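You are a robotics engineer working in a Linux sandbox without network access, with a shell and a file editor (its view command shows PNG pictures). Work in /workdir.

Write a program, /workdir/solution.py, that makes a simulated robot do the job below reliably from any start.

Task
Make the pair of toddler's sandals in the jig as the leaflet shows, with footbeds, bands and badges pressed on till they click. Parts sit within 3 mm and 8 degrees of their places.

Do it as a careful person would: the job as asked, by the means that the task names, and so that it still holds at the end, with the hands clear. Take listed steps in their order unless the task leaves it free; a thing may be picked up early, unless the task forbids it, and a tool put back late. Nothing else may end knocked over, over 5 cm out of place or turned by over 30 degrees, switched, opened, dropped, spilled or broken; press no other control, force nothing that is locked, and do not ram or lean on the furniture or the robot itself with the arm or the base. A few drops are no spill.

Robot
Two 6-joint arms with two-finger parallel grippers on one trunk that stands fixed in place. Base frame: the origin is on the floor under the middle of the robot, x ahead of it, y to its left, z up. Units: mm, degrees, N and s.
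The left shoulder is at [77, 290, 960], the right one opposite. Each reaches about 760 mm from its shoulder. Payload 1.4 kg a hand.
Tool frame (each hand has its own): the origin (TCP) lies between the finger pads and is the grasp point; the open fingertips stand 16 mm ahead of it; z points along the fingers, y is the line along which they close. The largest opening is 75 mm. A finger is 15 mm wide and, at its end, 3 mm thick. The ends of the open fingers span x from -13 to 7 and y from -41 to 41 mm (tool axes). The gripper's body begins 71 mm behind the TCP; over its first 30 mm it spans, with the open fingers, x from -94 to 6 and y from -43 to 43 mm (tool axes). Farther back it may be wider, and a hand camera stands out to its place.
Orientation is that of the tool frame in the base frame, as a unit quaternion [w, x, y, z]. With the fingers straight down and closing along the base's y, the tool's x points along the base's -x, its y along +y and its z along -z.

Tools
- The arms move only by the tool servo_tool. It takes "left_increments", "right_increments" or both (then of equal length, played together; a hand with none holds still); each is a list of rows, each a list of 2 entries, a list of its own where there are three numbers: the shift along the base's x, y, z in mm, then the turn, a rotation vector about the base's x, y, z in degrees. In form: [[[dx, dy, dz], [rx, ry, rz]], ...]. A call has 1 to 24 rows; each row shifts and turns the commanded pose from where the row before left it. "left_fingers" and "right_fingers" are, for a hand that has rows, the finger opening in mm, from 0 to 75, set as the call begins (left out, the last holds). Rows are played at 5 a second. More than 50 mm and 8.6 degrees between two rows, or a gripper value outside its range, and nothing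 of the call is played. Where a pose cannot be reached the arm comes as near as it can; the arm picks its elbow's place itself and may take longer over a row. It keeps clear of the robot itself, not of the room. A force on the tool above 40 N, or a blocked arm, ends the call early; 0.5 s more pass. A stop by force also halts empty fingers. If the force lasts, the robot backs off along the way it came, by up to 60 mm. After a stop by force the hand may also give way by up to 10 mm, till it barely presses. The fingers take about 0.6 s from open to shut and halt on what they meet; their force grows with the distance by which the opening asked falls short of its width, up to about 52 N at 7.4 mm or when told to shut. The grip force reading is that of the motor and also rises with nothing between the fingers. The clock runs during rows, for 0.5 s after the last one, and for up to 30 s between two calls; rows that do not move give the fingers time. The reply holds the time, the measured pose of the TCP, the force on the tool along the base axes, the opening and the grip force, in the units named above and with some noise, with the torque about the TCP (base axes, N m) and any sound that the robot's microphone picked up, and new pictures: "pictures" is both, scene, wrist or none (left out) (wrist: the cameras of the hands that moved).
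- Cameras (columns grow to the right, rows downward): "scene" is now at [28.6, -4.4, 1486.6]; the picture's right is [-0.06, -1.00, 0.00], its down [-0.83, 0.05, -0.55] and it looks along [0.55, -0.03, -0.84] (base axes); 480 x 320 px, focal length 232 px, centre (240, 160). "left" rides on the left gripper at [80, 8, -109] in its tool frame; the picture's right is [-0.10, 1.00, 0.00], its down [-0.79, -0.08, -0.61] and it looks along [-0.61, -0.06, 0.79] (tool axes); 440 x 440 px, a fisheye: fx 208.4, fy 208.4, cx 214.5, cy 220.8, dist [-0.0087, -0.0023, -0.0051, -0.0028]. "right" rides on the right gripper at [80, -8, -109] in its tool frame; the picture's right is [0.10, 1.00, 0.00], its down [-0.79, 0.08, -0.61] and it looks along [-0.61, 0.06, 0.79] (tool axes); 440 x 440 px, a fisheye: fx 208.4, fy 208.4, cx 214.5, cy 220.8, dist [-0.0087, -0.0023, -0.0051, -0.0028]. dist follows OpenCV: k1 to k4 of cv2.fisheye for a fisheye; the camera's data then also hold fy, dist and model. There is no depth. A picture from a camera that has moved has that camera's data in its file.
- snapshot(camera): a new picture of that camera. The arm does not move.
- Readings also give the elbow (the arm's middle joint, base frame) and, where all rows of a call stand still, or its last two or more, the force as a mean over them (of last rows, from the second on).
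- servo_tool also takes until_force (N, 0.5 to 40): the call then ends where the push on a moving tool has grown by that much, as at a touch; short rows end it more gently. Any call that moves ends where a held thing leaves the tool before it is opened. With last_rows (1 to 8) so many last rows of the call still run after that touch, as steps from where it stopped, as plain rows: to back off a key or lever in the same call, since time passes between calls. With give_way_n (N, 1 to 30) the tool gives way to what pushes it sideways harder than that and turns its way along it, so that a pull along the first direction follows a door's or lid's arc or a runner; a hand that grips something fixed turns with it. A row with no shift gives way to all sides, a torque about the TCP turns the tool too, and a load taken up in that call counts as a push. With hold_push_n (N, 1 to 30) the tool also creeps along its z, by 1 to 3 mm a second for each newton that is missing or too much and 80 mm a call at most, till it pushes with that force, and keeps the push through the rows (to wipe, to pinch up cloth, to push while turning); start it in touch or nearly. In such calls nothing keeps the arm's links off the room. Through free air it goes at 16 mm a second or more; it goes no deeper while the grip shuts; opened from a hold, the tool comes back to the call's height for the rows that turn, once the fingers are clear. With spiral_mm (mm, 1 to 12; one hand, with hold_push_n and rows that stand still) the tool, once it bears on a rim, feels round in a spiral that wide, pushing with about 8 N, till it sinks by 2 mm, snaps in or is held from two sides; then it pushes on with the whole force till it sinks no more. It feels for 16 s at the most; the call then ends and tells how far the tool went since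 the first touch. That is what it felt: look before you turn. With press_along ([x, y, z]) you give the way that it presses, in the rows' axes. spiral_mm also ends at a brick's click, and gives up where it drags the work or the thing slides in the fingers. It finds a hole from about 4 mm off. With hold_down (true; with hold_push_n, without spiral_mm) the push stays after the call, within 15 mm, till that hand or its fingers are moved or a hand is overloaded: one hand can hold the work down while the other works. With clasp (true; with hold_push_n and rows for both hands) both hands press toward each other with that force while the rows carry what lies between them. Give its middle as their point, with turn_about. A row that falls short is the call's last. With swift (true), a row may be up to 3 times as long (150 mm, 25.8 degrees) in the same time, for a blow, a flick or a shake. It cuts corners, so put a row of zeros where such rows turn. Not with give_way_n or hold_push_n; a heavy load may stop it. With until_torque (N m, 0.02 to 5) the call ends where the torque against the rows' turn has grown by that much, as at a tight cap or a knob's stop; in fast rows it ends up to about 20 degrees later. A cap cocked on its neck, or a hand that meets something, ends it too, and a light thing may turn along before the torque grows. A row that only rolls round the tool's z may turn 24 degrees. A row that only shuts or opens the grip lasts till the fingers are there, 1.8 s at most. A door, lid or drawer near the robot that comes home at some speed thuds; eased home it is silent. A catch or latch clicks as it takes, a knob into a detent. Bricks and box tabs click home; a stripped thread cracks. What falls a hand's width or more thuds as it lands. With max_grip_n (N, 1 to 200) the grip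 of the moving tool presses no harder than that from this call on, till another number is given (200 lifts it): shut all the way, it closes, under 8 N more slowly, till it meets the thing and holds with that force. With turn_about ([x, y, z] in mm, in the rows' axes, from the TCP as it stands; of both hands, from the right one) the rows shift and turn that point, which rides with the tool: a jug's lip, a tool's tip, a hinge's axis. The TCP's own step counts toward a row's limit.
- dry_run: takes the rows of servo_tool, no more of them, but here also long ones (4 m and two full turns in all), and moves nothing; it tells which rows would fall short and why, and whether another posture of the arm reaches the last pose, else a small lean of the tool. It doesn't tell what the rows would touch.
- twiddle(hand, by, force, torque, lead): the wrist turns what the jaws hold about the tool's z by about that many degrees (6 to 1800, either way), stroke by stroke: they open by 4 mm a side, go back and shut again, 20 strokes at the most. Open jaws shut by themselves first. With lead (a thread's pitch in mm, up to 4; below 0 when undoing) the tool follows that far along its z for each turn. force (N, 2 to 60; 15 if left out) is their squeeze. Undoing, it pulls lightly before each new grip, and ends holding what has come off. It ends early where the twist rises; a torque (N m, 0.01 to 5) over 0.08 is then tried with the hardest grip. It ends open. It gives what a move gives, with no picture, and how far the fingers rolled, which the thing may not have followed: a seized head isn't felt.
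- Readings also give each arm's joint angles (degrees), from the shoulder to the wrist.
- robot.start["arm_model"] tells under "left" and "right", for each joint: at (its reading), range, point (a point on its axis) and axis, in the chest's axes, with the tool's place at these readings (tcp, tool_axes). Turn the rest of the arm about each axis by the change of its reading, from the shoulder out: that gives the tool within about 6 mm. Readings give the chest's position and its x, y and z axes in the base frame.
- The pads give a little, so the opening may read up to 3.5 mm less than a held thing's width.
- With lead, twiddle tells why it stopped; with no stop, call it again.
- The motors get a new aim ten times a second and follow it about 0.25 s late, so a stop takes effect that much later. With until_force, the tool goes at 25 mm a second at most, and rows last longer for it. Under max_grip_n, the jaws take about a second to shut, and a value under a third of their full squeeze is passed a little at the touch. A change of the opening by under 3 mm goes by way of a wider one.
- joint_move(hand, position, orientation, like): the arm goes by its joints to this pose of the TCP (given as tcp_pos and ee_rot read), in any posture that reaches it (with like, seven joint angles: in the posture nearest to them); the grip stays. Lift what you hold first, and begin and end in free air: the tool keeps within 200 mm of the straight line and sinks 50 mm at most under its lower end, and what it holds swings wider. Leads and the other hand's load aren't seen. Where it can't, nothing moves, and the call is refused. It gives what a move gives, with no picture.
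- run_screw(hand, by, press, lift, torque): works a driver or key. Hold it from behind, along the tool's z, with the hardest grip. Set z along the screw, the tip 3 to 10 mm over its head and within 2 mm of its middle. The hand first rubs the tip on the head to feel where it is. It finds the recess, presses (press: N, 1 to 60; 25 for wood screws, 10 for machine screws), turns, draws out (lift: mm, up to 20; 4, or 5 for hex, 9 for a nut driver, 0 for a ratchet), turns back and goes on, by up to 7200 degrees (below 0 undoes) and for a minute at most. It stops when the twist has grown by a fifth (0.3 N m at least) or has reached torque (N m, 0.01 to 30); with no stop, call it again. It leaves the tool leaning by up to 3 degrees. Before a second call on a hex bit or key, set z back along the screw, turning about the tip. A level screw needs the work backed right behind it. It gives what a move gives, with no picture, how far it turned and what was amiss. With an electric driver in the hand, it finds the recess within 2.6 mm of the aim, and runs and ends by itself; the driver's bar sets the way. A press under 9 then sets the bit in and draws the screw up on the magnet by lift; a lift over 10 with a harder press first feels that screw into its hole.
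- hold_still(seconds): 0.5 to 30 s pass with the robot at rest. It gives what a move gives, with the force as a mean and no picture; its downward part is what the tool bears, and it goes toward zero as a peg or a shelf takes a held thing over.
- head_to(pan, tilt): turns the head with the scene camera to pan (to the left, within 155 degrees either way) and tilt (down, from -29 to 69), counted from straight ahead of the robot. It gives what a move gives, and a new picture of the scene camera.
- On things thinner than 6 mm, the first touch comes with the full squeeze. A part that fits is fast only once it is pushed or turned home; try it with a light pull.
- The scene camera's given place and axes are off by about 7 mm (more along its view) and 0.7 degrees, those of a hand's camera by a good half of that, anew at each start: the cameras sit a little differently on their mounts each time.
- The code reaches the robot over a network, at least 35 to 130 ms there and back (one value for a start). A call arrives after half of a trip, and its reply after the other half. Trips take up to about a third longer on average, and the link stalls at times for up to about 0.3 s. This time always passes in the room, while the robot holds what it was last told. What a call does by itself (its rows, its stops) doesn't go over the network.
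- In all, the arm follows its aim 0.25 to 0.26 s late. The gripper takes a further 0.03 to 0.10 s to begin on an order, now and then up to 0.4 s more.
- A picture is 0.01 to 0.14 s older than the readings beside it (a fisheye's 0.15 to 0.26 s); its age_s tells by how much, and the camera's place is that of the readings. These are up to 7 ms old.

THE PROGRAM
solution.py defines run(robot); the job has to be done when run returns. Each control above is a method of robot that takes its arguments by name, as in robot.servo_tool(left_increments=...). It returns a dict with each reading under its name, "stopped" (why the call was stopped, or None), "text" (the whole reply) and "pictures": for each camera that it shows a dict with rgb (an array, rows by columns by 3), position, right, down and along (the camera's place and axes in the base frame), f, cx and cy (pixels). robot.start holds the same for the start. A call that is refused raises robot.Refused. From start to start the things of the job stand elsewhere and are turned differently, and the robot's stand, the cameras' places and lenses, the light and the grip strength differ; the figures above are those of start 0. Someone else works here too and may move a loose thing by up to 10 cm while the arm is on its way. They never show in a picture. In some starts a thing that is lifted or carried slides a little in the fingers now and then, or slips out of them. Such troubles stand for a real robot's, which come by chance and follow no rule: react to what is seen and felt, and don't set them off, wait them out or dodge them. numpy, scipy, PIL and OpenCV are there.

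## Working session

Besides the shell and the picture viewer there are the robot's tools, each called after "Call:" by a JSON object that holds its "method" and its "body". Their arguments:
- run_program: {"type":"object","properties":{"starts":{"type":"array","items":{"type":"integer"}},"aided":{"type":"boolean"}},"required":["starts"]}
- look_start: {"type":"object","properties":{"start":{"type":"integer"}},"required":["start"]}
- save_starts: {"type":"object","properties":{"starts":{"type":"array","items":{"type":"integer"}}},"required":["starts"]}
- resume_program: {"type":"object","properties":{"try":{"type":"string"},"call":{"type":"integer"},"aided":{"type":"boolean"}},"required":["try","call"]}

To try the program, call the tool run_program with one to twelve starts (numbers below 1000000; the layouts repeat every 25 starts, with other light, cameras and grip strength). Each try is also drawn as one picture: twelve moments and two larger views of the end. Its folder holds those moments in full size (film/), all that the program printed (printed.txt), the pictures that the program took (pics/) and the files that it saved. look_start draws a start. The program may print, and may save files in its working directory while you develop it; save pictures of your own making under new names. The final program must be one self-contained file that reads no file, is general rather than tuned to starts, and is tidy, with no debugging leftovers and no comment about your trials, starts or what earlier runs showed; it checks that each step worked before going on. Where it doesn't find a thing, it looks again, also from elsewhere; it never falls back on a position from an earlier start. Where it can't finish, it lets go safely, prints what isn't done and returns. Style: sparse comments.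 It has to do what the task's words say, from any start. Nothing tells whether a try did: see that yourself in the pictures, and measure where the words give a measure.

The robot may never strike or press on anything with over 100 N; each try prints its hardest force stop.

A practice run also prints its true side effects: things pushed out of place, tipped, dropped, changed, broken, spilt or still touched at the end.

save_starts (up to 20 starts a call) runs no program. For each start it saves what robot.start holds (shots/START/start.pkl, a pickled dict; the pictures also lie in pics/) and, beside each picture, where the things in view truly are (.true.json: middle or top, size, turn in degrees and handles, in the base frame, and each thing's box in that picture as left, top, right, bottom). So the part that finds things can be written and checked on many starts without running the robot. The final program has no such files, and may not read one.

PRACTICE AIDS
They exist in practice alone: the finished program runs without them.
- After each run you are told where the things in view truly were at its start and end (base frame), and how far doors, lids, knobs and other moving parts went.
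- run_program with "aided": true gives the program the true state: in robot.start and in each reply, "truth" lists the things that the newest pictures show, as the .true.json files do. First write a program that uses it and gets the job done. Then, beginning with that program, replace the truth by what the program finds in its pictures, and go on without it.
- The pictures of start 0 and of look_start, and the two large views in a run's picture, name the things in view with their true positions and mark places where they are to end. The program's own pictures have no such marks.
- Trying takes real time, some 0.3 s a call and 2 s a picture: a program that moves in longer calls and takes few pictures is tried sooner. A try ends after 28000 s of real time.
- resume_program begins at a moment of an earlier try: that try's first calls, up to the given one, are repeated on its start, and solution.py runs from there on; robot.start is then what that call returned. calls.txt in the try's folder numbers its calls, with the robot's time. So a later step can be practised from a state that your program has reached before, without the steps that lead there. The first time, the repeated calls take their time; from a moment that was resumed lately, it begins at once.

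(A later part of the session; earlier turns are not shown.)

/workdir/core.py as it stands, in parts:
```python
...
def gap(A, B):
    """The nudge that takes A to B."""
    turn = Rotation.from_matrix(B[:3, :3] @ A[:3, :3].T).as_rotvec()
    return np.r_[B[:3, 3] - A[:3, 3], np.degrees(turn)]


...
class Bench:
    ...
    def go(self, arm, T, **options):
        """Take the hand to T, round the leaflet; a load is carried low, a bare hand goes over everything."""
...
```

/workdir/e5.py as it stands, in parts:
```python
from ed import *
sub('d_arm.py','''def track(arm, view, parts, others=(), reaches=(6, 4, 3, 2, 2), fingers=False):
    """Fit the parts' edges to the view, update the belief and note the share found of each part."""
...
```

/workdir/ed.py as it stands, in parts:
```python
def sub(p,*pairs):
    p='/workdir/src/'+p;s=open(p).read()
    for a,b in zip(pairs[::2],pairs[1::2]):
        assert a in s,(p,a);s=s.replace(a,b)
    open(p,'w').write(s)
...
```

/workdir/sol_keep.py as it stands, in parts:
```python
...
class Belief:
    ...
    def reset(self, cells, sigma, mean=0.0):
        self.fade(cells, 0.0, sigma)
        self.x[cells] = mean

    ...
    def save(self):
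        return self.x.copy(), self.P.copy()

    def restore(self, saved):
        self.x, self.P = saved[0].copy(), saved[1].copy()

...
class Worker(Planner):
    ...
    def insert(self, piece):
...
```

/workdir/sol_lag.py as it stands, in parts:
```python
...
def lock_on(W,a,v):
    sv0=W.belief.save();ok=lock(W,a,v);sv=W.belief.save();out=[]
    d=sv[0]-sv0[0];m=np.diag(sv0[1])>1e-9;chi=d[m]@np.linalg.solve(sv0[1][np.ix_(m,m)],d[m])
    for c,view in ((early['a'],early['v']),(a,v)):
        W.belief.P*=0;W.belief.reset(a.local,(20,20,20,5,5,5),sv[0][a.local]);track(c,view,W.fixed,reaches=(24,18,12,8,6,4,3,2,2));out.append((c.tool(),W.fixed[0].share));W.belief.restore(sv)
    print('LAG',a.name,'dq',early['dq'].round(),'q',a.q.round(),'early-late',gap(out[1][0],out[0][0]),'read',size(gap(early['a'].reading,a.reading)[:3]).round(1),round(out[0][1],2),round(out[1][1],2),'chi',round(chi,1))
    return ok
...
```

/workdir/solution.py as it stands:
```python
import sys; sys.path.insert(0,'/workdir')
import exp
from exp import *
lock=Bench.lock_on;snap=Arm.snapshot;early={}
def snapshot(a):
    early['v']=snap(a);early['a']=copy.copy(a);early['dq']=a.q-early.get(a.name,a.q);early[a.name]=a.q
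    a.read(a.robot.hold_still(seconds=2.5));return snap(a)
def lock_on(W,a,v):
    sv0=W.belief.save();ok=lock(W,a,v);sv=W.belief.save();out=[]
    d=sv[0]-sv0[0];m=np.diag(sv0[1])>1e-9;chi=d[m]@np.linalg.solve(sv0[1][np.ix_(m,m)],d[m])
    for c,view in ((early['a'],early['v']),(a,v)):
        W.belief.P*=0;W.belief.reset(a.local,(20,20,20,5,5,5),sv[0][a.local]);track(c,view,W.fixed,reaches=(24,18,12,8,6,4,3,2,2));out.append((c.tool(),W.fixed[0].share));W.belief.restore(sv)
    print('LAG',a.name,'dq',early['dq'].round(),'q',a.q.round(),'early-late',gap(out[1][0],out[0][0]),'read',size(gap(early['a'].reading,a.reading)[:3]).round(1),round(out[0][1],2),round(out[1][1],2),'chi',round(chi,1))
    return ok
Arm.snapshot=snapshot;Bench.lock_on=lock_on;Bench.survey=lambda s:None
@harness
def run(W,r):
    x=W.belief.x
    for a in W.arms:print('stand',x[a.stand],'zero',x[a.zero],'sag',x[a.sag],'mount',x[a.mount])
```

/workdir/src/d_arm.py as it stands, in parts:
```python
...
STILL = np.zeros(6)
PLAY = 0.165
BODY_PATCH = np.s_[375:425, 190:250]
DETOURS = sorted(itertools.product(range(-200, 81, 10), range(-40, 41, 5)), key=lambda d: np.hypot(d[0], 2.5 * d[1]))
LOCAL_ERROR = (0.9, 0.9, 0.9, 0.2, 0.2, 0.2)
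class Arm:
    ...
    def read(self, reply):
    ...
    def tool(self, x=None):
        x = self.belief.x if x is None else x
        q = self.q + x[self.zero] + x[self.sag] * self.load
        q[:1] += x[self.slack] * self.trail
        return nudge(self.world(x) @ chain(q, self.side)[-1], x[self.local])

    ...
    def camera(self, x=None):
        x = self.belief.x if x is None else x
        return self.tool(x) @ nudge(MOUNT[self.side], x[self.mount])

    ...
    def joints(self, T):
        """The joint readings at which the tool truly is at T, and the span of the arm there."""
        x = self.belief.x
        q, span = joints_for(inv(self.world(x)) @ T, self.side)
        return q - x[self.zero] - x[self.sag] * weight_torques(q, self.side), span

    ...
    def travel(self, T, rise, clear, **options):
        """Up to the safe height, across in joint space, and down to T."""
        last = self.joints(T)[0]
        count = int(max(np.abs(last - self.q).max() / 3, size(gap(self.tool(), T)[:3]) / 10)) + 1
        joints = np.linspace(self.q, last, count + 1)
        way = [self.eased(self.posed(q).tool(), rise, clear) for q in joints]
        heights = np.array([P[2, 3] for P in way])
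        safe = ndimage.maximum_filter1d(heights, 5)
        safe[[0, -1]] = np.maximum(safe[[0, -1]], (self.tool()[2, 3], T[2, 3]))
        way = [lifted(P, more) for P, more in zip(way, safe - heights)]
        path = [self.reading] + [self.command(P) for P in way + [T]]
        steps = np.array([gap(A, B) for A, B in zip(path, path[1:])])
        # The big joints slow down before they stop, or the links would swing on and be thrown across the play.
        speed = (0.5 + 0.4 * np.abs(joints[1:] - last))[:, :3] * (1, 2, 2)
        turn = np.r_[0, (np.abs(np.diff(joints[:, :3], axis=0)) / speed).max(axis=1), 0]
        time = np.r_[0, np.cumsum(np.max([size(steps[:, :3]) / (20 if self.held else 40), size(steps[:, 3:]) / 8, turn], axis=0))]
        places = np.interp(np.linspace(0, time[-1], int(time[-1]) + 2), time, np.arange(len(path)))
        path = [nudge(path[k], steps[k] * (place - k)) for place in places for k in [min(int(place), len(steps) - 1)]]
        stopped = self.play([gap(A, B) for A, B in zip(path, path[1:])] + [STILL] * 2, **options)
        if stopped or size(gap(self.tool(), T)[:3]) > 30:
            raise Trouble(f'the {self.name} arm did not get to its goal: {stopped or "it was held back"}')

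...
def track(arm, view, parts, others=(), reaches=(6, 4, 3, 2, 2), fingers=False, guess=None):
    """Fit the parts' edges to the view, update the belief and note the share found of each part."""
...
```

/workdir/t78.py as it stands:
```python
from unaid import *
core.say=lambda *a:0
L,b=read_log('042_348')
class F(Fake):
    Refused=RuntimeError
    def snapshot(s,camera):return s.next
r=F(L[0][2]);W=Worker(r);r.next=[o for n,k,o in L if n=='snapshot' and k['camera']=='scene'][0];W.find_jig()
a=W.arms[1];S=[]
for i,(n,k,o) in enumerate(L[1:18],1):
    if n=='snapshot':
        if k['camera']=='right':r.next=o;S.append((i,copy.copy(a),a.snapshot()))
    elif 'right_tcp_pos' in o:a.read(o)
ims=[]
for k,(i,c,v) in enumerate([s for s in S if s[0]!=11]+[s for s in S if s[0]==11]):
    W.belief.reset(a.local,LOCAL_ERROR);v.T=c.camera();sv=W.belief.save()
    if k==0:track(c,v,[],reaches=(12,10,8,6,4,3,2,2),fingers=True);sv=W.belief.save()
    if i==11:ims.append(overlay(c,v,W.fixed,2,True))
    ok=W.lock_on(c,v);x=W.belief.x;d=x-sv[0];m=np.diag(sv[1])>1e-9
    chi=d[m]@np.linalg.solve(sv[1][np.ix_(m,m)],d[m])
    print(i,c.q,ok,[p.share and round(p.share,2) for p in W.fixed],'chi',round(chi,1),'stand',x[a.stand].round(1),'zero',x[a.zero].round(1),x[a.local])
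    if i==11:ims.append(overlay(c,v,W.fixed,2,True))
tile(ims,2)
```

Call:
{"method": "run_program", "body": {"starts": [346,348,323,330], "aided": true}}

```text
start 346: the program ran to its end; ended at 119 s after 55 calls; force stops 0; side effects: none; picture: runs/044_start346/film.png
truly, at the start (base frame, mm): left sandal sole middle [521.0, 233.0, 752.0], turned -92.0 degrees; heel cushion middle [585.0, 383.0, 748.0], turned -151.0 degrees; squeaker middle [590.0, 430.0, 748.0], turned 5.0 degrees; light module middle [358.0, 312.0, 748.0], turned 113.0 degrees; right sandal sole middle [514.0, -124.0, 752.0], turned 67.0 degrees; heel cushion middle [554.0, -436.0, 748.0], turned 78.0 degrees; squeaker middle [298.0, -87.0, 748.0], turned -119.0 degrees; light module middle [309.0, -241.0, 748.0], turned 54.0 degrees; left sandal footbed middle [474.0, 394.0, 747.0], turned -163.0 degrees; orange low sandal band middle [332.0, 143.0, 763.0], turned 66.0 degrees; teal high sandal band middle [313.0, 478.0, 769.0], turned 160.0 degrees; yellow star badge middle [315.0, 19.0, 759.0], turned -90.0 degrees; right sandal footbed middle [507.0, -280.0, 747.0], turned -88.0 degrees; teal low sandal band middle [346.0, -318.0, 763.0], turned 27.0 degrees; purple flower badge middle [315.0, 80.0, 759.0], turned -90.0 degrees; leaflet middle [757.0, 90.0, 873.0], turned -93.0 degrees
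truly, at the end (base frame, mm): left sandal sole middle [521.0, 233.0, 752.0], turned -92.0 degrees; heel cushion middle [585.0, 383.0, 748.0], turned -151.0 degrees; light module middle [358.0, 312.0, 748.0], turned 113.0 degrees; right sandal sole middle [514.0, -124.0, 752.0], turned 67.0 degrees; heel cushion middle [554.0, -436.0, 748.0], turned 78.0 degrees; squeaker middle [298.0, -87.0, 748.0], turned -119.0 degrees; light module middle [309.0, -241.0, 748.0], turned 54.0 degrees; left sandal footbed middle [474.0, 394.0, 747.0], turned -163.0 degrees; orange low sandal band middle [332.0, 143.0, 763.0], turned 66.0 degrees; teal high sandal band middle [313.0, 478.0, 769.0], turned 160.0 degrees; yellow star badge middle [315.0, 19.0, 759.0], turned -90.0 degrees; right sandal footbed middle [507.0, -280.0, 747.0], turned -88.0 degrees; teal low sandal band middle [346.0, -318.0, 763.0], turned 27.0 degrees; orange high sandal band middle [742.0, -185.0, 769.0], turned 55.0 degrees; purple flower badge middle [315.0, 80.0, 759.0], turned -90.0 degrees; sealer handle middle [330.0, -500.0, 751.0], turned -90.0 degrees

start 348: the program ran to its end; ended at 119 s after 54 calls; force stops 0; side effects: none; picture: runs/044_start348/film.png
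truly, at the start (base frame, mm): left sandal sole middle [490.0, 135.0, 752.0], turned -95.0 degrees; heel cushion middle [565.0, 418.0, 748.0], turned -164.0 degrees; squeaker middle [358.0, 262.0, 748.0], turned 48.0 degrees; light module middle [436.0, 302.0, 748.0], turned 69.0 degrees; right sandal sole middle [506.0, -249.0, 752.0], turned -85.0 degrees; heel cushion middle [308.0, -319.0, 748.0], turned -45.0 degrees; squeaker middle [478.0, -433.0, 748.0], turned 151.0 degrees; light module middle [552.0, -476.0, 748.0], turned 124.0 degrees; left sandal footbed middle [573.0, 289.0, 747.0], turned 98.0 degrees; orange low sandal band middle [333.0, 121.0, 763.0], turned -30.0 degrees; teal high sandal band middle [291.0, 283.0, 769.0], turned 66.0 degrees; yellow star badge middle [315.0, -81.0, 759.0], turned -90.0 degrees; right sandal footbed middle [510.0, -363.0, 747.0], turned -88.0 degrees; teal low sandal band middle [333.0, -246.0, 763.0], turned -74.0 degrees; orange high sandal band middle [369.0, -405.0, 769.0], turned -138.0 degrees; purple flower badge middle [315.0, -20.0, 759.0], turned -90.0 degrees
truly, at the end (base frame, mm): left sandal sole middle [490.0, 135.0, 752.0], turned -95.0 degrees; heel cushion middle [565.0, 418.0, 748.0], turned -164.0 degrees; squeaker middle [358.0, 262.0, 748.0], turned 48.0 degrees; light module middle [436.0, 302.0, 748.0], turned 69.0 degrees; right sandal sole middle [506.0, -249.0, 752.0], turned -85.0 degrees; heel cushion middle [308.0, -319.0, 748.0], turned -45.0 degrees; squeaker middle [478.0, -433.0, 748.0], turned 151.0 degrees; light module middle [552.0, -476.0, 748.0], turned 124.0 degrees; left sandal footbed middle [573.0, 289.0, 747.0], turned 98.0 degrees; orange low sandal band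 middle [333.0, 121.0, 763.0], turned -30.0 degrees; teal high sandal band middle [291.0, 283.0, 769.0], turned 66.0 degrees; yellow star badge middle [315.0, -81.0, 759.0], turned -90.0 degrees; right sandal footbed middle [510.0, -363.0, 747.0], turned -88.0 degrees; teal low sandal band middle [333.0, -246.0, 763.0], turned -74.0 degrees; orange high sandal band middle [369.0, -405.0, 769.0], turned -138.0 degrees; purple flower badge middle [315.0, -20.0, 759.0], turned -90.0 degrees

start 323: the program ran to its end; ended at 116 s after 54 calls; force stops 0; side effects: none; picture: runs/044_start323/film.png
truly, at the start (base frame, mm): left sandal sole middle [490.0, 135.0, 752.0], turned -95.0 degrees; heel cushion middle [565.0, 418.0, 748.0], turned -164.0 degrees; squeaker middle [358.0, 262.0, 748.0], turned 48.0 degrees; light module middle [436.0, 302.0, 748.0], turned 69.0 degrees; right sandal sole middle [506.0, -249.0, 752.0], turned -85.0 degrees; heel cushion middle [308.0, -319.0, 748.0], turned -45.0 degrees; squeaker middle [478.0, -433.0, 748.0], turned 151.0 degrees; light module middle [552.0, -476.0, 748.0], turned 124.0 degrees; left sandal footbed middle [573.0, 289.0, 747.0], turned 98.0 degrees; orange low sandal band middle [333.0, 121.0, 763.0], turned -30.0 degrees; teal high sandal band middle [291.0, 283.0, 769.0], turned 66.0 degrees; yellow star badge middle [315.0, -81.0, 759.0], turned -90.0 degrees; right sandal footbed middle [510.0, -363.0, 747.0], turned -88.0 degrees; teal low sandal band middle [333.0, -246.0, 763.0], turned -74.0 degrees; orange high sandal band middle [369.0, -405.0, 769.0], turned -138.0 degrees; purple flower badge middle [315.0, -20.0, 759.0], turned -90.0 degrees
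truly, at the end (base frame, mm): left sandal sole middle [490.0, 135.0, 752.0], turned -95.0 degrees; heel cushion middle [565.0, 418.0, 748.0], turned -164.0 degrees; squeaker middle [358.0, 262.0, 748.0], turned 48.0 degrees; light module middle [436.0, 302.0, 748.0], turned 69.0 degrees; right sandal sole middle [506.0, -249.0, 752.0], turned -85.0 degrees; heel cushion middle [308.0, -319.0, 748.0], turned -45.0 degrees; squeaker middle [478.0, -433.0, 748.0], turned 151.0 degrees; light module middle [552.0, -476.0, 748.0], turned 124.0 degrees; left sandal footbed middle [573.0, 289.0, 747.0], turned 98.0 degrees; orange low sandal band middle [333.0, 121.0, 763.0], turned -30.0 degrees; teal high sandal band middle [291.0, 283.0, 769.0], turned 66.0 degrees; yellow star badge middle [315.0, -81.0, 759.0], turned -90.0 degrees; right sandal footbed middle [510.0, -363.0, 747.0], turned -88.0 degrees; teal low sandal band middle [333.0, -246.0, 763.0], turned -74.0 degrees; orange high sandal band middle [369.0, -405.0, 769.0], turned -138.0 degrees; purple flower badge middle [315.0, -20.0, 759.0], turned -90.0 degrees

start 330: the program ran to its end; ended at 114 s after 54 calls; force stops 0; side effects: none; picture: runs/044_start330/film.png
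truly, at the start (base frame, mm): left sandal sole middle [735.0, 394.0, 752.0], turned 88.0 degrees; heel cushion middle [486.0, 382.0, 748.0], turned -8.0 degrees; squeaker middle [391.0, 232.0, 748.0], turned -13.0 degrees; light module middle [375.0, 400.0, 748.0], turned 103.0 degrees; right sandal sole middle [534.0, -196.0, 752.0], turned -87.0 degrees; heel cushion middle [364.0, -323.0, 748.0], turned 77.0 degrees; squeaker middle [368.0, -427.0, 748.0], turned -30.0 degrees; light module middle [336.0, -227.0, 748.0], turned -26.0 degrees; left sandal footbed middle [574.0, 271.0, 747.0], turned 96.0 degrees; orange low sandal band middle [376.0, 155.0, 763.0], turned 137.0 degrees; teal high sandal band middle [495.0, 160.0, 769.0], turned 115.0 degrees; yellow star badge middle [365.0, -31.0, 759.0], turned -90.0 degrees; right sandal footbed middle [600.0, -325.0, 747.0], turned -88.0 degrees; teal low sandal band middle [423.0, -446.0, 763.0], turned 110.0 degrees; orange high sandal band middle [573.0, -439.0, 769.0], turned -139.0 degrees; purple flower badge middle [365.0, 30.0, 759.0], turned -90.0 degrees
truly, at the end (base frame, mm): left sandal sole middle [735.0, 394.0, 752.0], turned 88.0 degrees; heel cushion middle [486.0, 382.0, 748.0], turned -8.0 degrees; squeaker middle [391.0, 232.0, 748.0], turned -13.0 degrees; light module middle [375.0, 400.0, 748.0], turned 103.0 degrees; right sandal sole middle [534.0, -196.0, 752.0], turned -87.0 degrees; heel cushion middle [364.0, -323.0, 748.0], turned 77.0 degrees; squeaker middle [368.0, -427.0, 748.0], turned -30.0 degrees; light module middle [336.0, -227.0, 748.0], turned -26.0 degrees; left sandal footbed middle [574.0, 271.0, 747.0], turned 96.0 degrees; orange low sandal band middle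 [376.0, 155.0, 763.0], turned 137.0 degrees; teal high sandal band middle [495.0, 160.0, 769.0], turned 115.0 degrees; yellow star badge middle [365.0, -31.0, 759.0], turned -90.0 degrees; right sandal footbed middle [600.0, -325.0, 747.0], turned -88.0 degrees; teal low sandal band middle [423.0, -446.0, 763.0], turned 110.0 degrees; orange high sandal band middle [573.0, -439.0, 769.0], turned -139.0 degrees; purple flower badge middle [365.0, 30.0, 759.0], turned -90.0 degrees
```

```bash
cd /workdir; cp sol_final_040.py solution.py; for s in 346 348 323 330; do echo == $s; grep -v "^lock" runs/044_start$s/out.txt | cut -c1-200; done
```

```text
== 346
began 09:24:12 /workdir/runs/044_start346
LAG right dq [0. 0. 0. 0. 0. 0.] q [38. 40. 68. 46. 90. -0.] early-late [ 0.06 -0.15  0.2   0.07 -0.07 -0.02] read 0.2 0.96 0.94 chi 6.8
LAG right dq [24.  4.  7.  2. 47. 88.] q [ 62.  43.  75.  48. 137.  88.] early-late [ 0.29  0.09  0.02  0.01  0.   -0.03] read 0.1 0.83 0.8 chi 3.1
LAG right dq [ -36.   14.  -35.   25.  -80. -163.] q [ 26.  57.  40.  74.  57. -75.] early-late [ 0.02  0.12 -0.12  0.    0.01  0.02] read 0.1 0.8 0.8 chi 1.4
LAG right dq [  8. -42.  82. -78.  19.  51.] q [ 34.  15. 123.  -5.  76. -24.] early-late [ 0.06  0.07 -0.06  0.   -0.02 -0.  ] read 0.1 0.86 0.86 chi 4.4
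LAG right dq [  1.  34. -74.  71.  16.  96.] q [36. 50. 49. 66. 92. 72.] early-late [ 0.06  0.17  0.17 -0.02 -0.04  0.  ] read 0.2 0.94 0.95 chi 2.1
LAG right dq [  12.    6.   -1.   -4.    1. -127.] q [ 48.  55.  48.  61.  94. -55.] early-late [ 0.11 -0.   -0.    0.   -0.   -0.02] read 0.1 0.93 0.93 chi 1.4
LAG left dq [0. 0. 0. 0. 0. 0.] q [29. 44. 58. 62. 90. -0.] early-late [ 0.06  0.    0.19 -0.01 -0.05  0.02] read 0.1 0.9 0.9 chi 3.8
LAG left dq [ -9. -36.  74. -60. -18. -28.] q [ 21.   8. 132.   2.  71. -28.] early-late [1.17 0.16 0.92 0.2  0.21 0.08] read 1.0 0.82 0.86 chi 7.2
LAG left dq [ 31.  44. -75.  75.  63. 122.] q [ 52.  53.  56.  78. 135.  95.] early-late [ 0.29  0.17  1.04 -0.29  0.04  0.16] read 1.0 0.86 0.84 chi 15.1
LAG left dq [-30.   7. -16.  -2. -53. -64.] q [22. 60. 40. 76. 82. 31.] early-late [-0.21 -0.36  0.    0.02  0.01 -0.02] read 0.3 0.93 0.93 chi 8.9
LAG left dq [ 16.  -1.   3.  -2.  16. -55.] q [ 38.  58.  42.  74.  98. -24.] early-late [ 0.03  0.16 -0.11  0.01  0.03  0.03] read 0.2 0.93 0.94 chi 4.2
LAG left dq [-14. -19.  25.  -9.  -9.  90.] q [23. 40. 68. 64. 89. 65.] early-late [-0.01  0.02 -0.22 -0.01  0.01 -0.01] read 0.1 0.94 0.95 chi 1.3
stand [-3.37 -3.9  -4.39  0.06  0.69  0.94] zero [-0.23 -1.3  -0.46 -4.78  0.04 -4.07] sag [0.   0.06 0.04 0.5  0.78 0.  ] mount [-1.29 -0.17  3.9  -0.14  0.05 -0.14]
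stand [24.2   0.73  0.27 -0.03  0.16  1.9 ] zero [-0.84  0.3  -0.73  2.16 -1.21 -3.88] sag [0.   0.04 0.04 0.61 0.71 0.  ] mount [-3.16 -2.96  0.06 -0.05 -0.17 -0.39]
ended 09:25:53 cpu 11.839492352
== 348
began 09:24:12 /workdir/runs/044_start348
LAG right dq [0. 0. 0. 0. 0. 0.] q [31. 40. 63. 61. 90.  0.] early-late [ 0.09 -0.01  0.15 -0.02  0.01 -0.02] read 0.1 1.0 1.0 chi 7.9
LAG right dq [-24.  -5.  27. -10. -45. -84.] q [  7.  35.  91.  50.  45. -84.] early-late [ 0.05  0.14 -0.01 -0.02 -0.01 -0.  ] read 0.1 0.98 0.99 chi 8.2
LAG right dq [ 31.  25. -47.  25.  70. 126.] q [ 38.  60.  43.  75. 115.  42.] early-late [-0.08 -0.25 -0.14 -0.02  0.04  0.  ] read 0.2 0.9 0.9 chi 3.6
LAG right dq [ -1. -46.  85. -70.  -7. -13.] q [ 37.  13. 128.   5. 108.  30.] early-late [-2.32 -2.4  -3.25 -0.3   0.43 -0.01] read 1.0 0.81 0.82 chi 6.3
LAG right dq [ -2.  36. -67.  61. -18. -94.] q [ 36.  49.  61.  66.  90. -65.] early-late [-0.18 -0.06  0.01 -0.   -0.02 -0.01] read 0.1 0.97 0.98 chi 4.0
LAG right dq [-14.  -1.   2.  -2.  -2. 125.] q [22. 48. 63. 64. 88. 60.] early-late [-0.23  0.02 -0.07  0.01 -0.01  0.03] read 0.1 1.0 1.0 chi 1.3
LAG left dq [0. 0. 0. 0. 0. 0.] q [39. 37. 72. 44. 90. -1.] early-late [0.19 0.44 0.19 0.01 0.02 0.04] read 0.2 0.93 0.94 chi 1.6
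LAG left dq [-19.  24. -34.  33. -43. -86.] q [ 20.  61.  39.  77.  47. -86.] early-late [ 0.03 -0.07 -0.27 -0.02  0.1   0.06] read 0.1 0.79 0.87 chi 2.7
LAG left dq [ 41. -22.  43. -34.  90. 168.] q [ 61.  40.  81.  43. 137.  82.] early-late [-0.24  0.28 -0.17 -0.03 -0.09  0.05] read 0.2 0.83 0.82 chi 1.9
LAG left dq [ -15.   13.  -38.   27.  -44. -142.] q [ 47.  53.  43.  70.  94. -60.] early-late [-0.21  0.01 -0.01 -0.01 -0.01 -0.02] read 0.1 0.92 0.92 chi 3.1
LAG left dq [-16. -35.  76. -71. -19.  55.] q [ 31.  18. 119.  -1.  75.  -5.] early-late [-0.1  -0.38 -0.1   0.13  0.05  0.06] read 0.1 0.74 0.78 chi 4.5
LAG left dq [  4.  34. -75.  70.  18.  72.] q [35. 52. 44. 69. 93. 67.] early-late [ 0.   -0.21  0.19  0.02 -0.05  0.02] read 0.2 1.0 1.0 chi 1.6
stand [ 6.96  3.32 -2.59  0.07 -0.16 -0.2 ] zero [-1.07 -0.61 -0.07  0.9  -3.15 -2.37] sag [0.   0.04 0.04 0.35 0.82 0.  ] mount [-3.29  1.3   2.03  0.07 -0.11 -0.07]
stand [-28.19  -6.25   1.12   0.57  -0.2   -0.65] zero [ 1.11 -0.85 -1.1  -7.11  1.35  0.22] sag [0.   0.07 0.04 0.28 0.57 0.  ] mount [-5.73 -3.3  -0.51  0.   -0.28  0.19]
ended 09:25:52 cpu 12.214695523
== 323
began 09:24:11 /workdir/runs/044_start323
LAG right dq [0. 0. 0. 0. 0. 0.] q [31. 40. 64. 60. 90. -0.] early-late [ 0.1  -0.25  0.23  0.07 -0.05 -0.01] read 0.2 1.0 1.0 chi 8.5
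LAG right dq [-24.  -5.  27. -11. -44. -83.] q [  7.  35.  91.  49.  46. -83.] early-late [ 0.1   0.06  0.05 -0.02  0.03 -0.02] read 0.0 0.99 0.98 chi 9.1
LAG right dq [ 31.  25. -49.  27.  70. 125.] q [ 38.  60.  42.  76. 116.  43.] early-late [ 0.09 -0.    0.07 -0.1   0.02  0.17] read 0.7 0.94 0.94 chi 4.2
LAG right dq [ -1. -46.  85. -71.  -8. -12.] q [ 37.  14. 127.   5. 108.  30.] early-late [-3.13 -2.82 -3.91 -0.52  0.63 -0.1 ] read 2.1 0.83 0.81 chi 7.6
LAG right dq [ -2.  35. -65.  60. -19. -95.] q [ 35.  49.  62.  65.  89. -65.] early-late [-0.18  0.04  0.04  0.01 -0.02  0.01] read 0.0 0.97 0.97 chi 2.9
LAG right dq [-14.   0.   0.  -0.  -1. 125.] q [22. 49. 62. 65. 88. 60.] early-late [-0.13 -0.02 -0.12  0.01  0.04  0.04] read 0.1 1.0 1.0 chi 0.8
LAG left dq [0. 0. 0. 0. 0. 0.] q [39. 35. 75. 43. 90. -0.] early-late [ 0.12  0.16  0.21 -0.    0.02  0.01] read 0.1 0.95 0.95 chi 1.4
LAG left dq [22.  7.  2.  3. 46. 81.] q [ 61.  42.  77.  46. 136.  81.] early-late [ 0.12  0.15 -0.06  0.02 -0.   -0.01] read 0.2 0.83 0.83 chi 5.0
LAG left dq [-26.  11. -33.  24. -44. -15.] q [35. 53. 44. 70. 92. 66.] early-late [-0.06 -0.15  0.09 -0.   -0.02 -0.01] read 0.1 1.0 1.0 chi 2.1
LAG left dq [  12.    5.   -2.   -3.    1. -127.] q [ 47.  58.  42.  66.  94. -61.] early-late [ 0.14  0.06  0.02 -0.   -0.    0.02] read 0.0 0.95 0.95 chi 2.5
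LAG left dq [-14. -41.  78. -68. -19.  32.] q [ 33.  17. 120.  -2.  75. -29.] early-late [ 0.01 -0.06  0.01  0.07  0.06 -0.01] read 0.1 0.87 0.86 chi 3.1
LAG left dq [  1.  40. -78.  68.  17.  94.] q [34. 57. 43. 66. 92. 65.] early-late [-0.09  0.06  0.02  0.01  0.01  0.  ] read 0.0 1.0 1.0 chi 2.4
stand [ 3.11  8.42 -1.94  0.2  -0.27  0.69] zero [-1.21 -0.66 -0.07  0.6  -3.29 -2.24] sag [0.   0.05 0.04 0.59 0.77 0.  ] mount [ 3.07  1.22 -5.6  -0.47 -0.02  0.19]
stand [-28.22  -5.95   3.53   0.64  -0.41  -0.25] zero [ 1.7  -0.48 -1.12 -7.22  1.35  0.16] sag [0.   0.07 0.04 0.27 0.55 0.  ] mount [ 0.1  -1.25 -1.73 -0.57  0.2  -0.25]
ended 09:25:50 cpu 11.788571305
== 330
began 09:24:12 /workdir/runs/044_start330
LAG right dq [0. 0. 0. 0. 0. 0.] q [33. 38. 71. 45. 90. -0.] early-late [-0.18 -0.49 -0.25  0.08 -0.05  0.  ] read 0.1 0.95 0.95 chi 2.0
LAG right dq [-16.  21. -31.  24. -35. -49.] q [ 16.  59.  40.  69.  54. -50.] early-late [-0.15  0.13  0.07 -0.01  0.01  0.01] read 0.1 0.89 0.89 chi 8.5
LAG right dq [ 35. -17.  37. -25.  78. 126.] q [ 51.  42.  78.  44. 132.  77.] early-late [ 0.26  0.02 -0.14 -0.02  0.05 -0.01] read 0.1 0.92 0.93 chi 3.1
LAG right dq [ -27.  -20.   37.  -42.  -62. -105.] q [ 23.  21. 115.   3.  70. -29.] early-late [ 0.19  0.22  0.03 -0.04  0.05  0.03] read 0.1 0.72 0.73 chi 4.1
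LAG right dq [ 13.  37. -72.  58.  22.  -0.] q [ 36.  58.  42.  61.  92. -29.] early-late [ 0.03 -0.16  0.01  0.01 -0.02 -0.01] read 0.1 0.97 0.97 chi 6.6
LAG right dq [ -4. -10.  12.   2.   7.  97.] q [32. 48. 54. 63. 98. 68.] early-late [ 0.05  0.21 -0.07 -0.03  0.02  0.01] read 0.1 0.98 0.98 chi 4.2
LAG left dq [0. 0. 0. 0. 0. 0.] q [33. 38. 71. 45. 90. -0.] early-late [ 0.19  0.    0.31 -0.02 -0.02  0.03] read 0.3 0.94 0.96 chi 6.3
LAG left dq [ 15.  20. -28.  22.  36.  44.] q [ 48.  58.  44.  67. 126.  44.] early-late [ 0.56 -0.1   1.41 -0.2  -0.11 -0.05] read 1.3 0.96 0.96 chi 3.6
LAG left dq [ -34.  -11.   26.  -15.  -77. -126.] q [ 14.  47.  69.  52.  49. -82.] early-late [-0.46 -0.17 -0.27  0.01 -0.04 -0.01] read 0.1 0.75 0.75 chi 7.4
LAG left dq [ 26. -25.  45. -49.  60. 106.] q [ 40.  22. 114.   4. 110.  25.] early-late [ 0.3   0.27 -0.27 -0.09 -0.01  0.02] read 0.1 0.95 0.95 chi 1.2
LAG left dq [ -6.  35. -69.  61. -27. -95.] q [ 34.  57.  45.  64.  82. -70.] early-late [ 0.19 -0.1   1.49 -0.16 -0.21  0.03] read 0.9 0.95 0.94 chi 9.6
LAG left dq [ -2.   0.  -0.  -0.  19. 130.] q [ 32.  57.  44.  65. 101.  60.] early-late [-0.04 -0.25  0.13  0.   -0.03 -0.02] read 0.2 0.98 0.98 chi 3.5
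stand [-18.44   9.49   6.05   0.02  -0.89   0.74] zero [-0.48  0.24 -0.87 -3.23 -2.62  4.  ] sag [0.   0.06 0.04 0.49 0.8  0.  ] mount [-0.67 -0.14 -3.37  0.12  0.3  -0.11]
stand [-13.01  -3.69  -1.31  -0.19  -0.13  -0.49] zero [ 0.49 -0.34 -0.52 -1.5   0.19 -1.72] sag [0.   0.03 0.04 0.58 0.92 0.  ] mount [ 1.68  3.64  1.15 -0.11 -0.44 -0.33]
ended 09:25:46 cpu 11.386755157
```

```bash
cd /workdir; cat > e6.py <<'E'
from ed import *
sub('d_arm.py','speed = (0.5 + 0.4 * np.abs(joints[1:] - last))[:, :3] * (1, 2, 2)','speed = np.minimum((0.5 + 0.4 * np.abs(joints[1:] - last))[:, :3] * (1, 2, 2), JOINT_PACE)')
sub('d_arm.py','PLAY = 0.165\n','PLAY = 0.165\nJOINT_PACE = 7.0\n')
E
python3 e6.py; python3 build.py; cat > solution.py <<'E'
import sys,os; sys.path.insert(0,'/workdir');here=os.getcwd();os.chdir('/workdir')
exec(open('/workdir/t78.py').read().split('ims=[]')[0]);os.chdir(here)
def run(robot):
  with open('out.txt','w',buffering=1) as f:
    for k,(i,c,v) in enumerate([s for s in S if s[0]!=11]):
        W.belief.reset(a.local,LOCAL_ERROR);v.T=c.camera()
        if k==0:track(c,v,[],reaches=(12,10,8,6,4,3,2,2),fingers=True)
        W.lock_on(c,v)
    W.belief.reset(a.local,LOCAL_ERROR);T={i:c.tool() for i,c,v in S};a.robot=robot;a.read(robot.start)
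    for pace in (99,10,7,5):
        core.JOINT_PACE=pace
        for i in (11,9):
            t0=a.reply['time_s'];W.go(a,T[i]);t1=a.reply['time_s'];sh=[]
            for wait in (0,0.6,2.5):
                if wait:a.read(robot.hold_still(seconds=wait))
                sh.append((copy.copy(a),a.snapshot()))
            out=[];sv=W.belief.save()
            for c,v in sh:
                W.belief.P*=0;W.belief.reset(a.local,(20,20,20,5,5,5));W.lock_on(c,v);out.append((c.tool(),W.fixed[0].share,W.belief.x[a.local].copy()));W.belief.restore(sv)
            print(pace,i,round(t1-t0,1),'early',gap(out[2][0],out[0][0]),'mid',gap(out[2][0],out[1][0])[:3],'read',gap(sh[2][0].reading,sh[0][0].reading)[:3],'late local',out[2][2],[round(float(o[1]),2) for o in out],file=f)
E
```

```text
(no output)
```

Call:
{"method": "resume_program", "body": {"try": "042_start348", "call": 8}}

```text
start 348: the program ran to its end; ended at 100 s after 48 calls; force stops 0; side effects: none; picture: runs/045_start348/film.png
truly, at the start (base frame, mm): left sandal sole middle [490.0, 135.0, 752.0], turned -95.0 degrees; heel cushion middle [565.0, 418.0, 748.0], turned -164.0 degrees; squeaker middle [358.0, 262.0, 748.0], turned 48.0 degrees; light module middle [436.0, 302.0, 748.0], turned 69.0 degrees; right sandal sole middle [506.0, -249.0, 752.0], turned -85.0 degrees; heel cushion middle [308.0, -319.0, 748.0], turned -45.0 degrees; squeaker middle [478.0, -433.0, 748.0], turned 151.0 degrees; light module middle [552.0, -476.0, 748.0], turned 124.0 degrees; left sandal footbed middle [573.0, 289.0, 747.0], turned 98.0 degrees; orange low sandal band middle [333.0, 121.0, 763.0], turned -30.0 degrees; teal high sandal band middle [291.0, 283.0, 769.0], turned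 66.0 degrees; yellow star badge middle [315.0, -81.0, 759.0], turned -90.0 degrees; right sandal footbed middle [510.0, -363.0, 747.0], turned -88.0 degrees; teal low sandal band middle [333.0, -246.0, 763.0], turned -74.0 degrees; orange high sandal band middle [369.0, -405.0, 769.0], turned -138.0 degrees; purple flower badge middle [315.0, -20.0, 759.0], turned -90.0 degrees
truly, at the end (base frame, mm): left sandal sole middle [490.0, 135.0, 752.0], turned -95.0 degrees; heel cushion middle [565.0, 418.0, 748.0], turned -164.0 degrees; squeaker middle [358.0, 262.0, 748.0], turned 48.0 degrees; light module middle [436.0, 302.0, 748.0], turned 69.0 degrees; right sandal sole middle [506.0, -249.0, 752.0], turned -85.0 degrees; heel cushion middle [308.0, -319.0, 748.0], turned -45.0 degrees; squeaker middle [478.0, -433.0, 748.0], turned 151.0 degrees; light module middle [552.0, -476.0, 748.0], turned 124.0 degrees; left sandal footbed middle [573.0, 289.0, 747.0], turned 98.0 degrees; orange low sandal band middle [333.0, 121.0, 763.0], turned -30.0 degrees; teal high sandal band middle [291.0, 283.0, 769.0], turned 66.0 degrees; yellow star badge middle [315.0, -81.0, 759.0], turned -90.0 degrees; right sandal footbed middle [510.0, -363.0, 747.0], turned -88.0 degrees; teal low sandal band middle [333.0, -246.0, 763.0], turned -74.0 degrees; orange high sandal band middle [369.0, -405.0, 769.0], turned -138.0 degrees; purple flower badge middle [315.0, -20.0, 759.0], turned -90.0 degrees
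```

```bash
cd /workdir; cp sol_final_040.py solution.py; cat runs/045_start348/out.txt
```

```text
99 11 3.8 early [17.04  6.37 16.31  1.21 -3.13 -0.05] mid [0.09 0.16 0.2 ] read [1.2 0.4 1.6] late local [-4.37 -2.57 -1.9  -0.38  0.24  0.11] [0.92, 0.7, 0.7]
99 9 4.1 early [-16.92  -6.21 -17.6   -1.2    2.75   0.1 ] mid [ 0.05 -0.01 -0.35] read [-2.1 -0.5 -1.7] late local [-0.29 -1.96  0.54  0.24  0.03 -0.27] [0.87, 0.95, 0.96]
10 11 4.2 early [ 9.61  3.49  8.45  0.65 -1.71 -0.08] mid [ 0.07 -0.02  0.43] read [1.  0.3 1.2] late local [-5.78 -2.2  -2.45 -0.27  0.29  0.28] [0.83, 0.72, 0.7]
10 9 4.9 early [-4.93 -1.65 -5.5  -0.54  0.89  0.  ] mid [-0.05 -0.05 -0.21] read [-1.6 -0.5 -1.3] late local [-0.05 -2.94  0.33  0.22  0.02 -0.37] [0.97, 0.99, 0.98]
7 11 4.8 early [ 5.07  2.06  4.84  0.39 -0.99 -0.03] mid [0.11 0.18 0.26] read [0.9 0.5 1.6] late local [-6.58 -1.29 -2.53 -0.24  0.31  0.44] [0.78, 0.72, 0.73]
7 9 5.6 early [-0.44 -0.1  -0.41 -0.14  0.09 -0.03] mid [-0.4   0.03 -0.43] read [-0.4 -0.2 -0.4] late local [-1.13 -0.77  0.41  0.2  -0.05 -0.  ] [0.97, 0.96, 0.97]
5 11 5.6 early [ 0.17  0.06  0.09 -0.02  0.01 -0.02] mid [0.11 0.05 0.07] read [0.  0.1 0.1] late local [-5.2  -1.58 -2.18 -0.22  0.26  0.28] [0.71, 0.73, 0.74]
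5 9 6.5 early [ 0.17  0.    0.07 -0.01  0.    0.03] mid [0.17 0.06 0.04] read [0.2 0.1 0. ] late local [-0.61 -0.21  0.39  0.1   0.05  0.08] [0.97, 0.96, 0.98]
```

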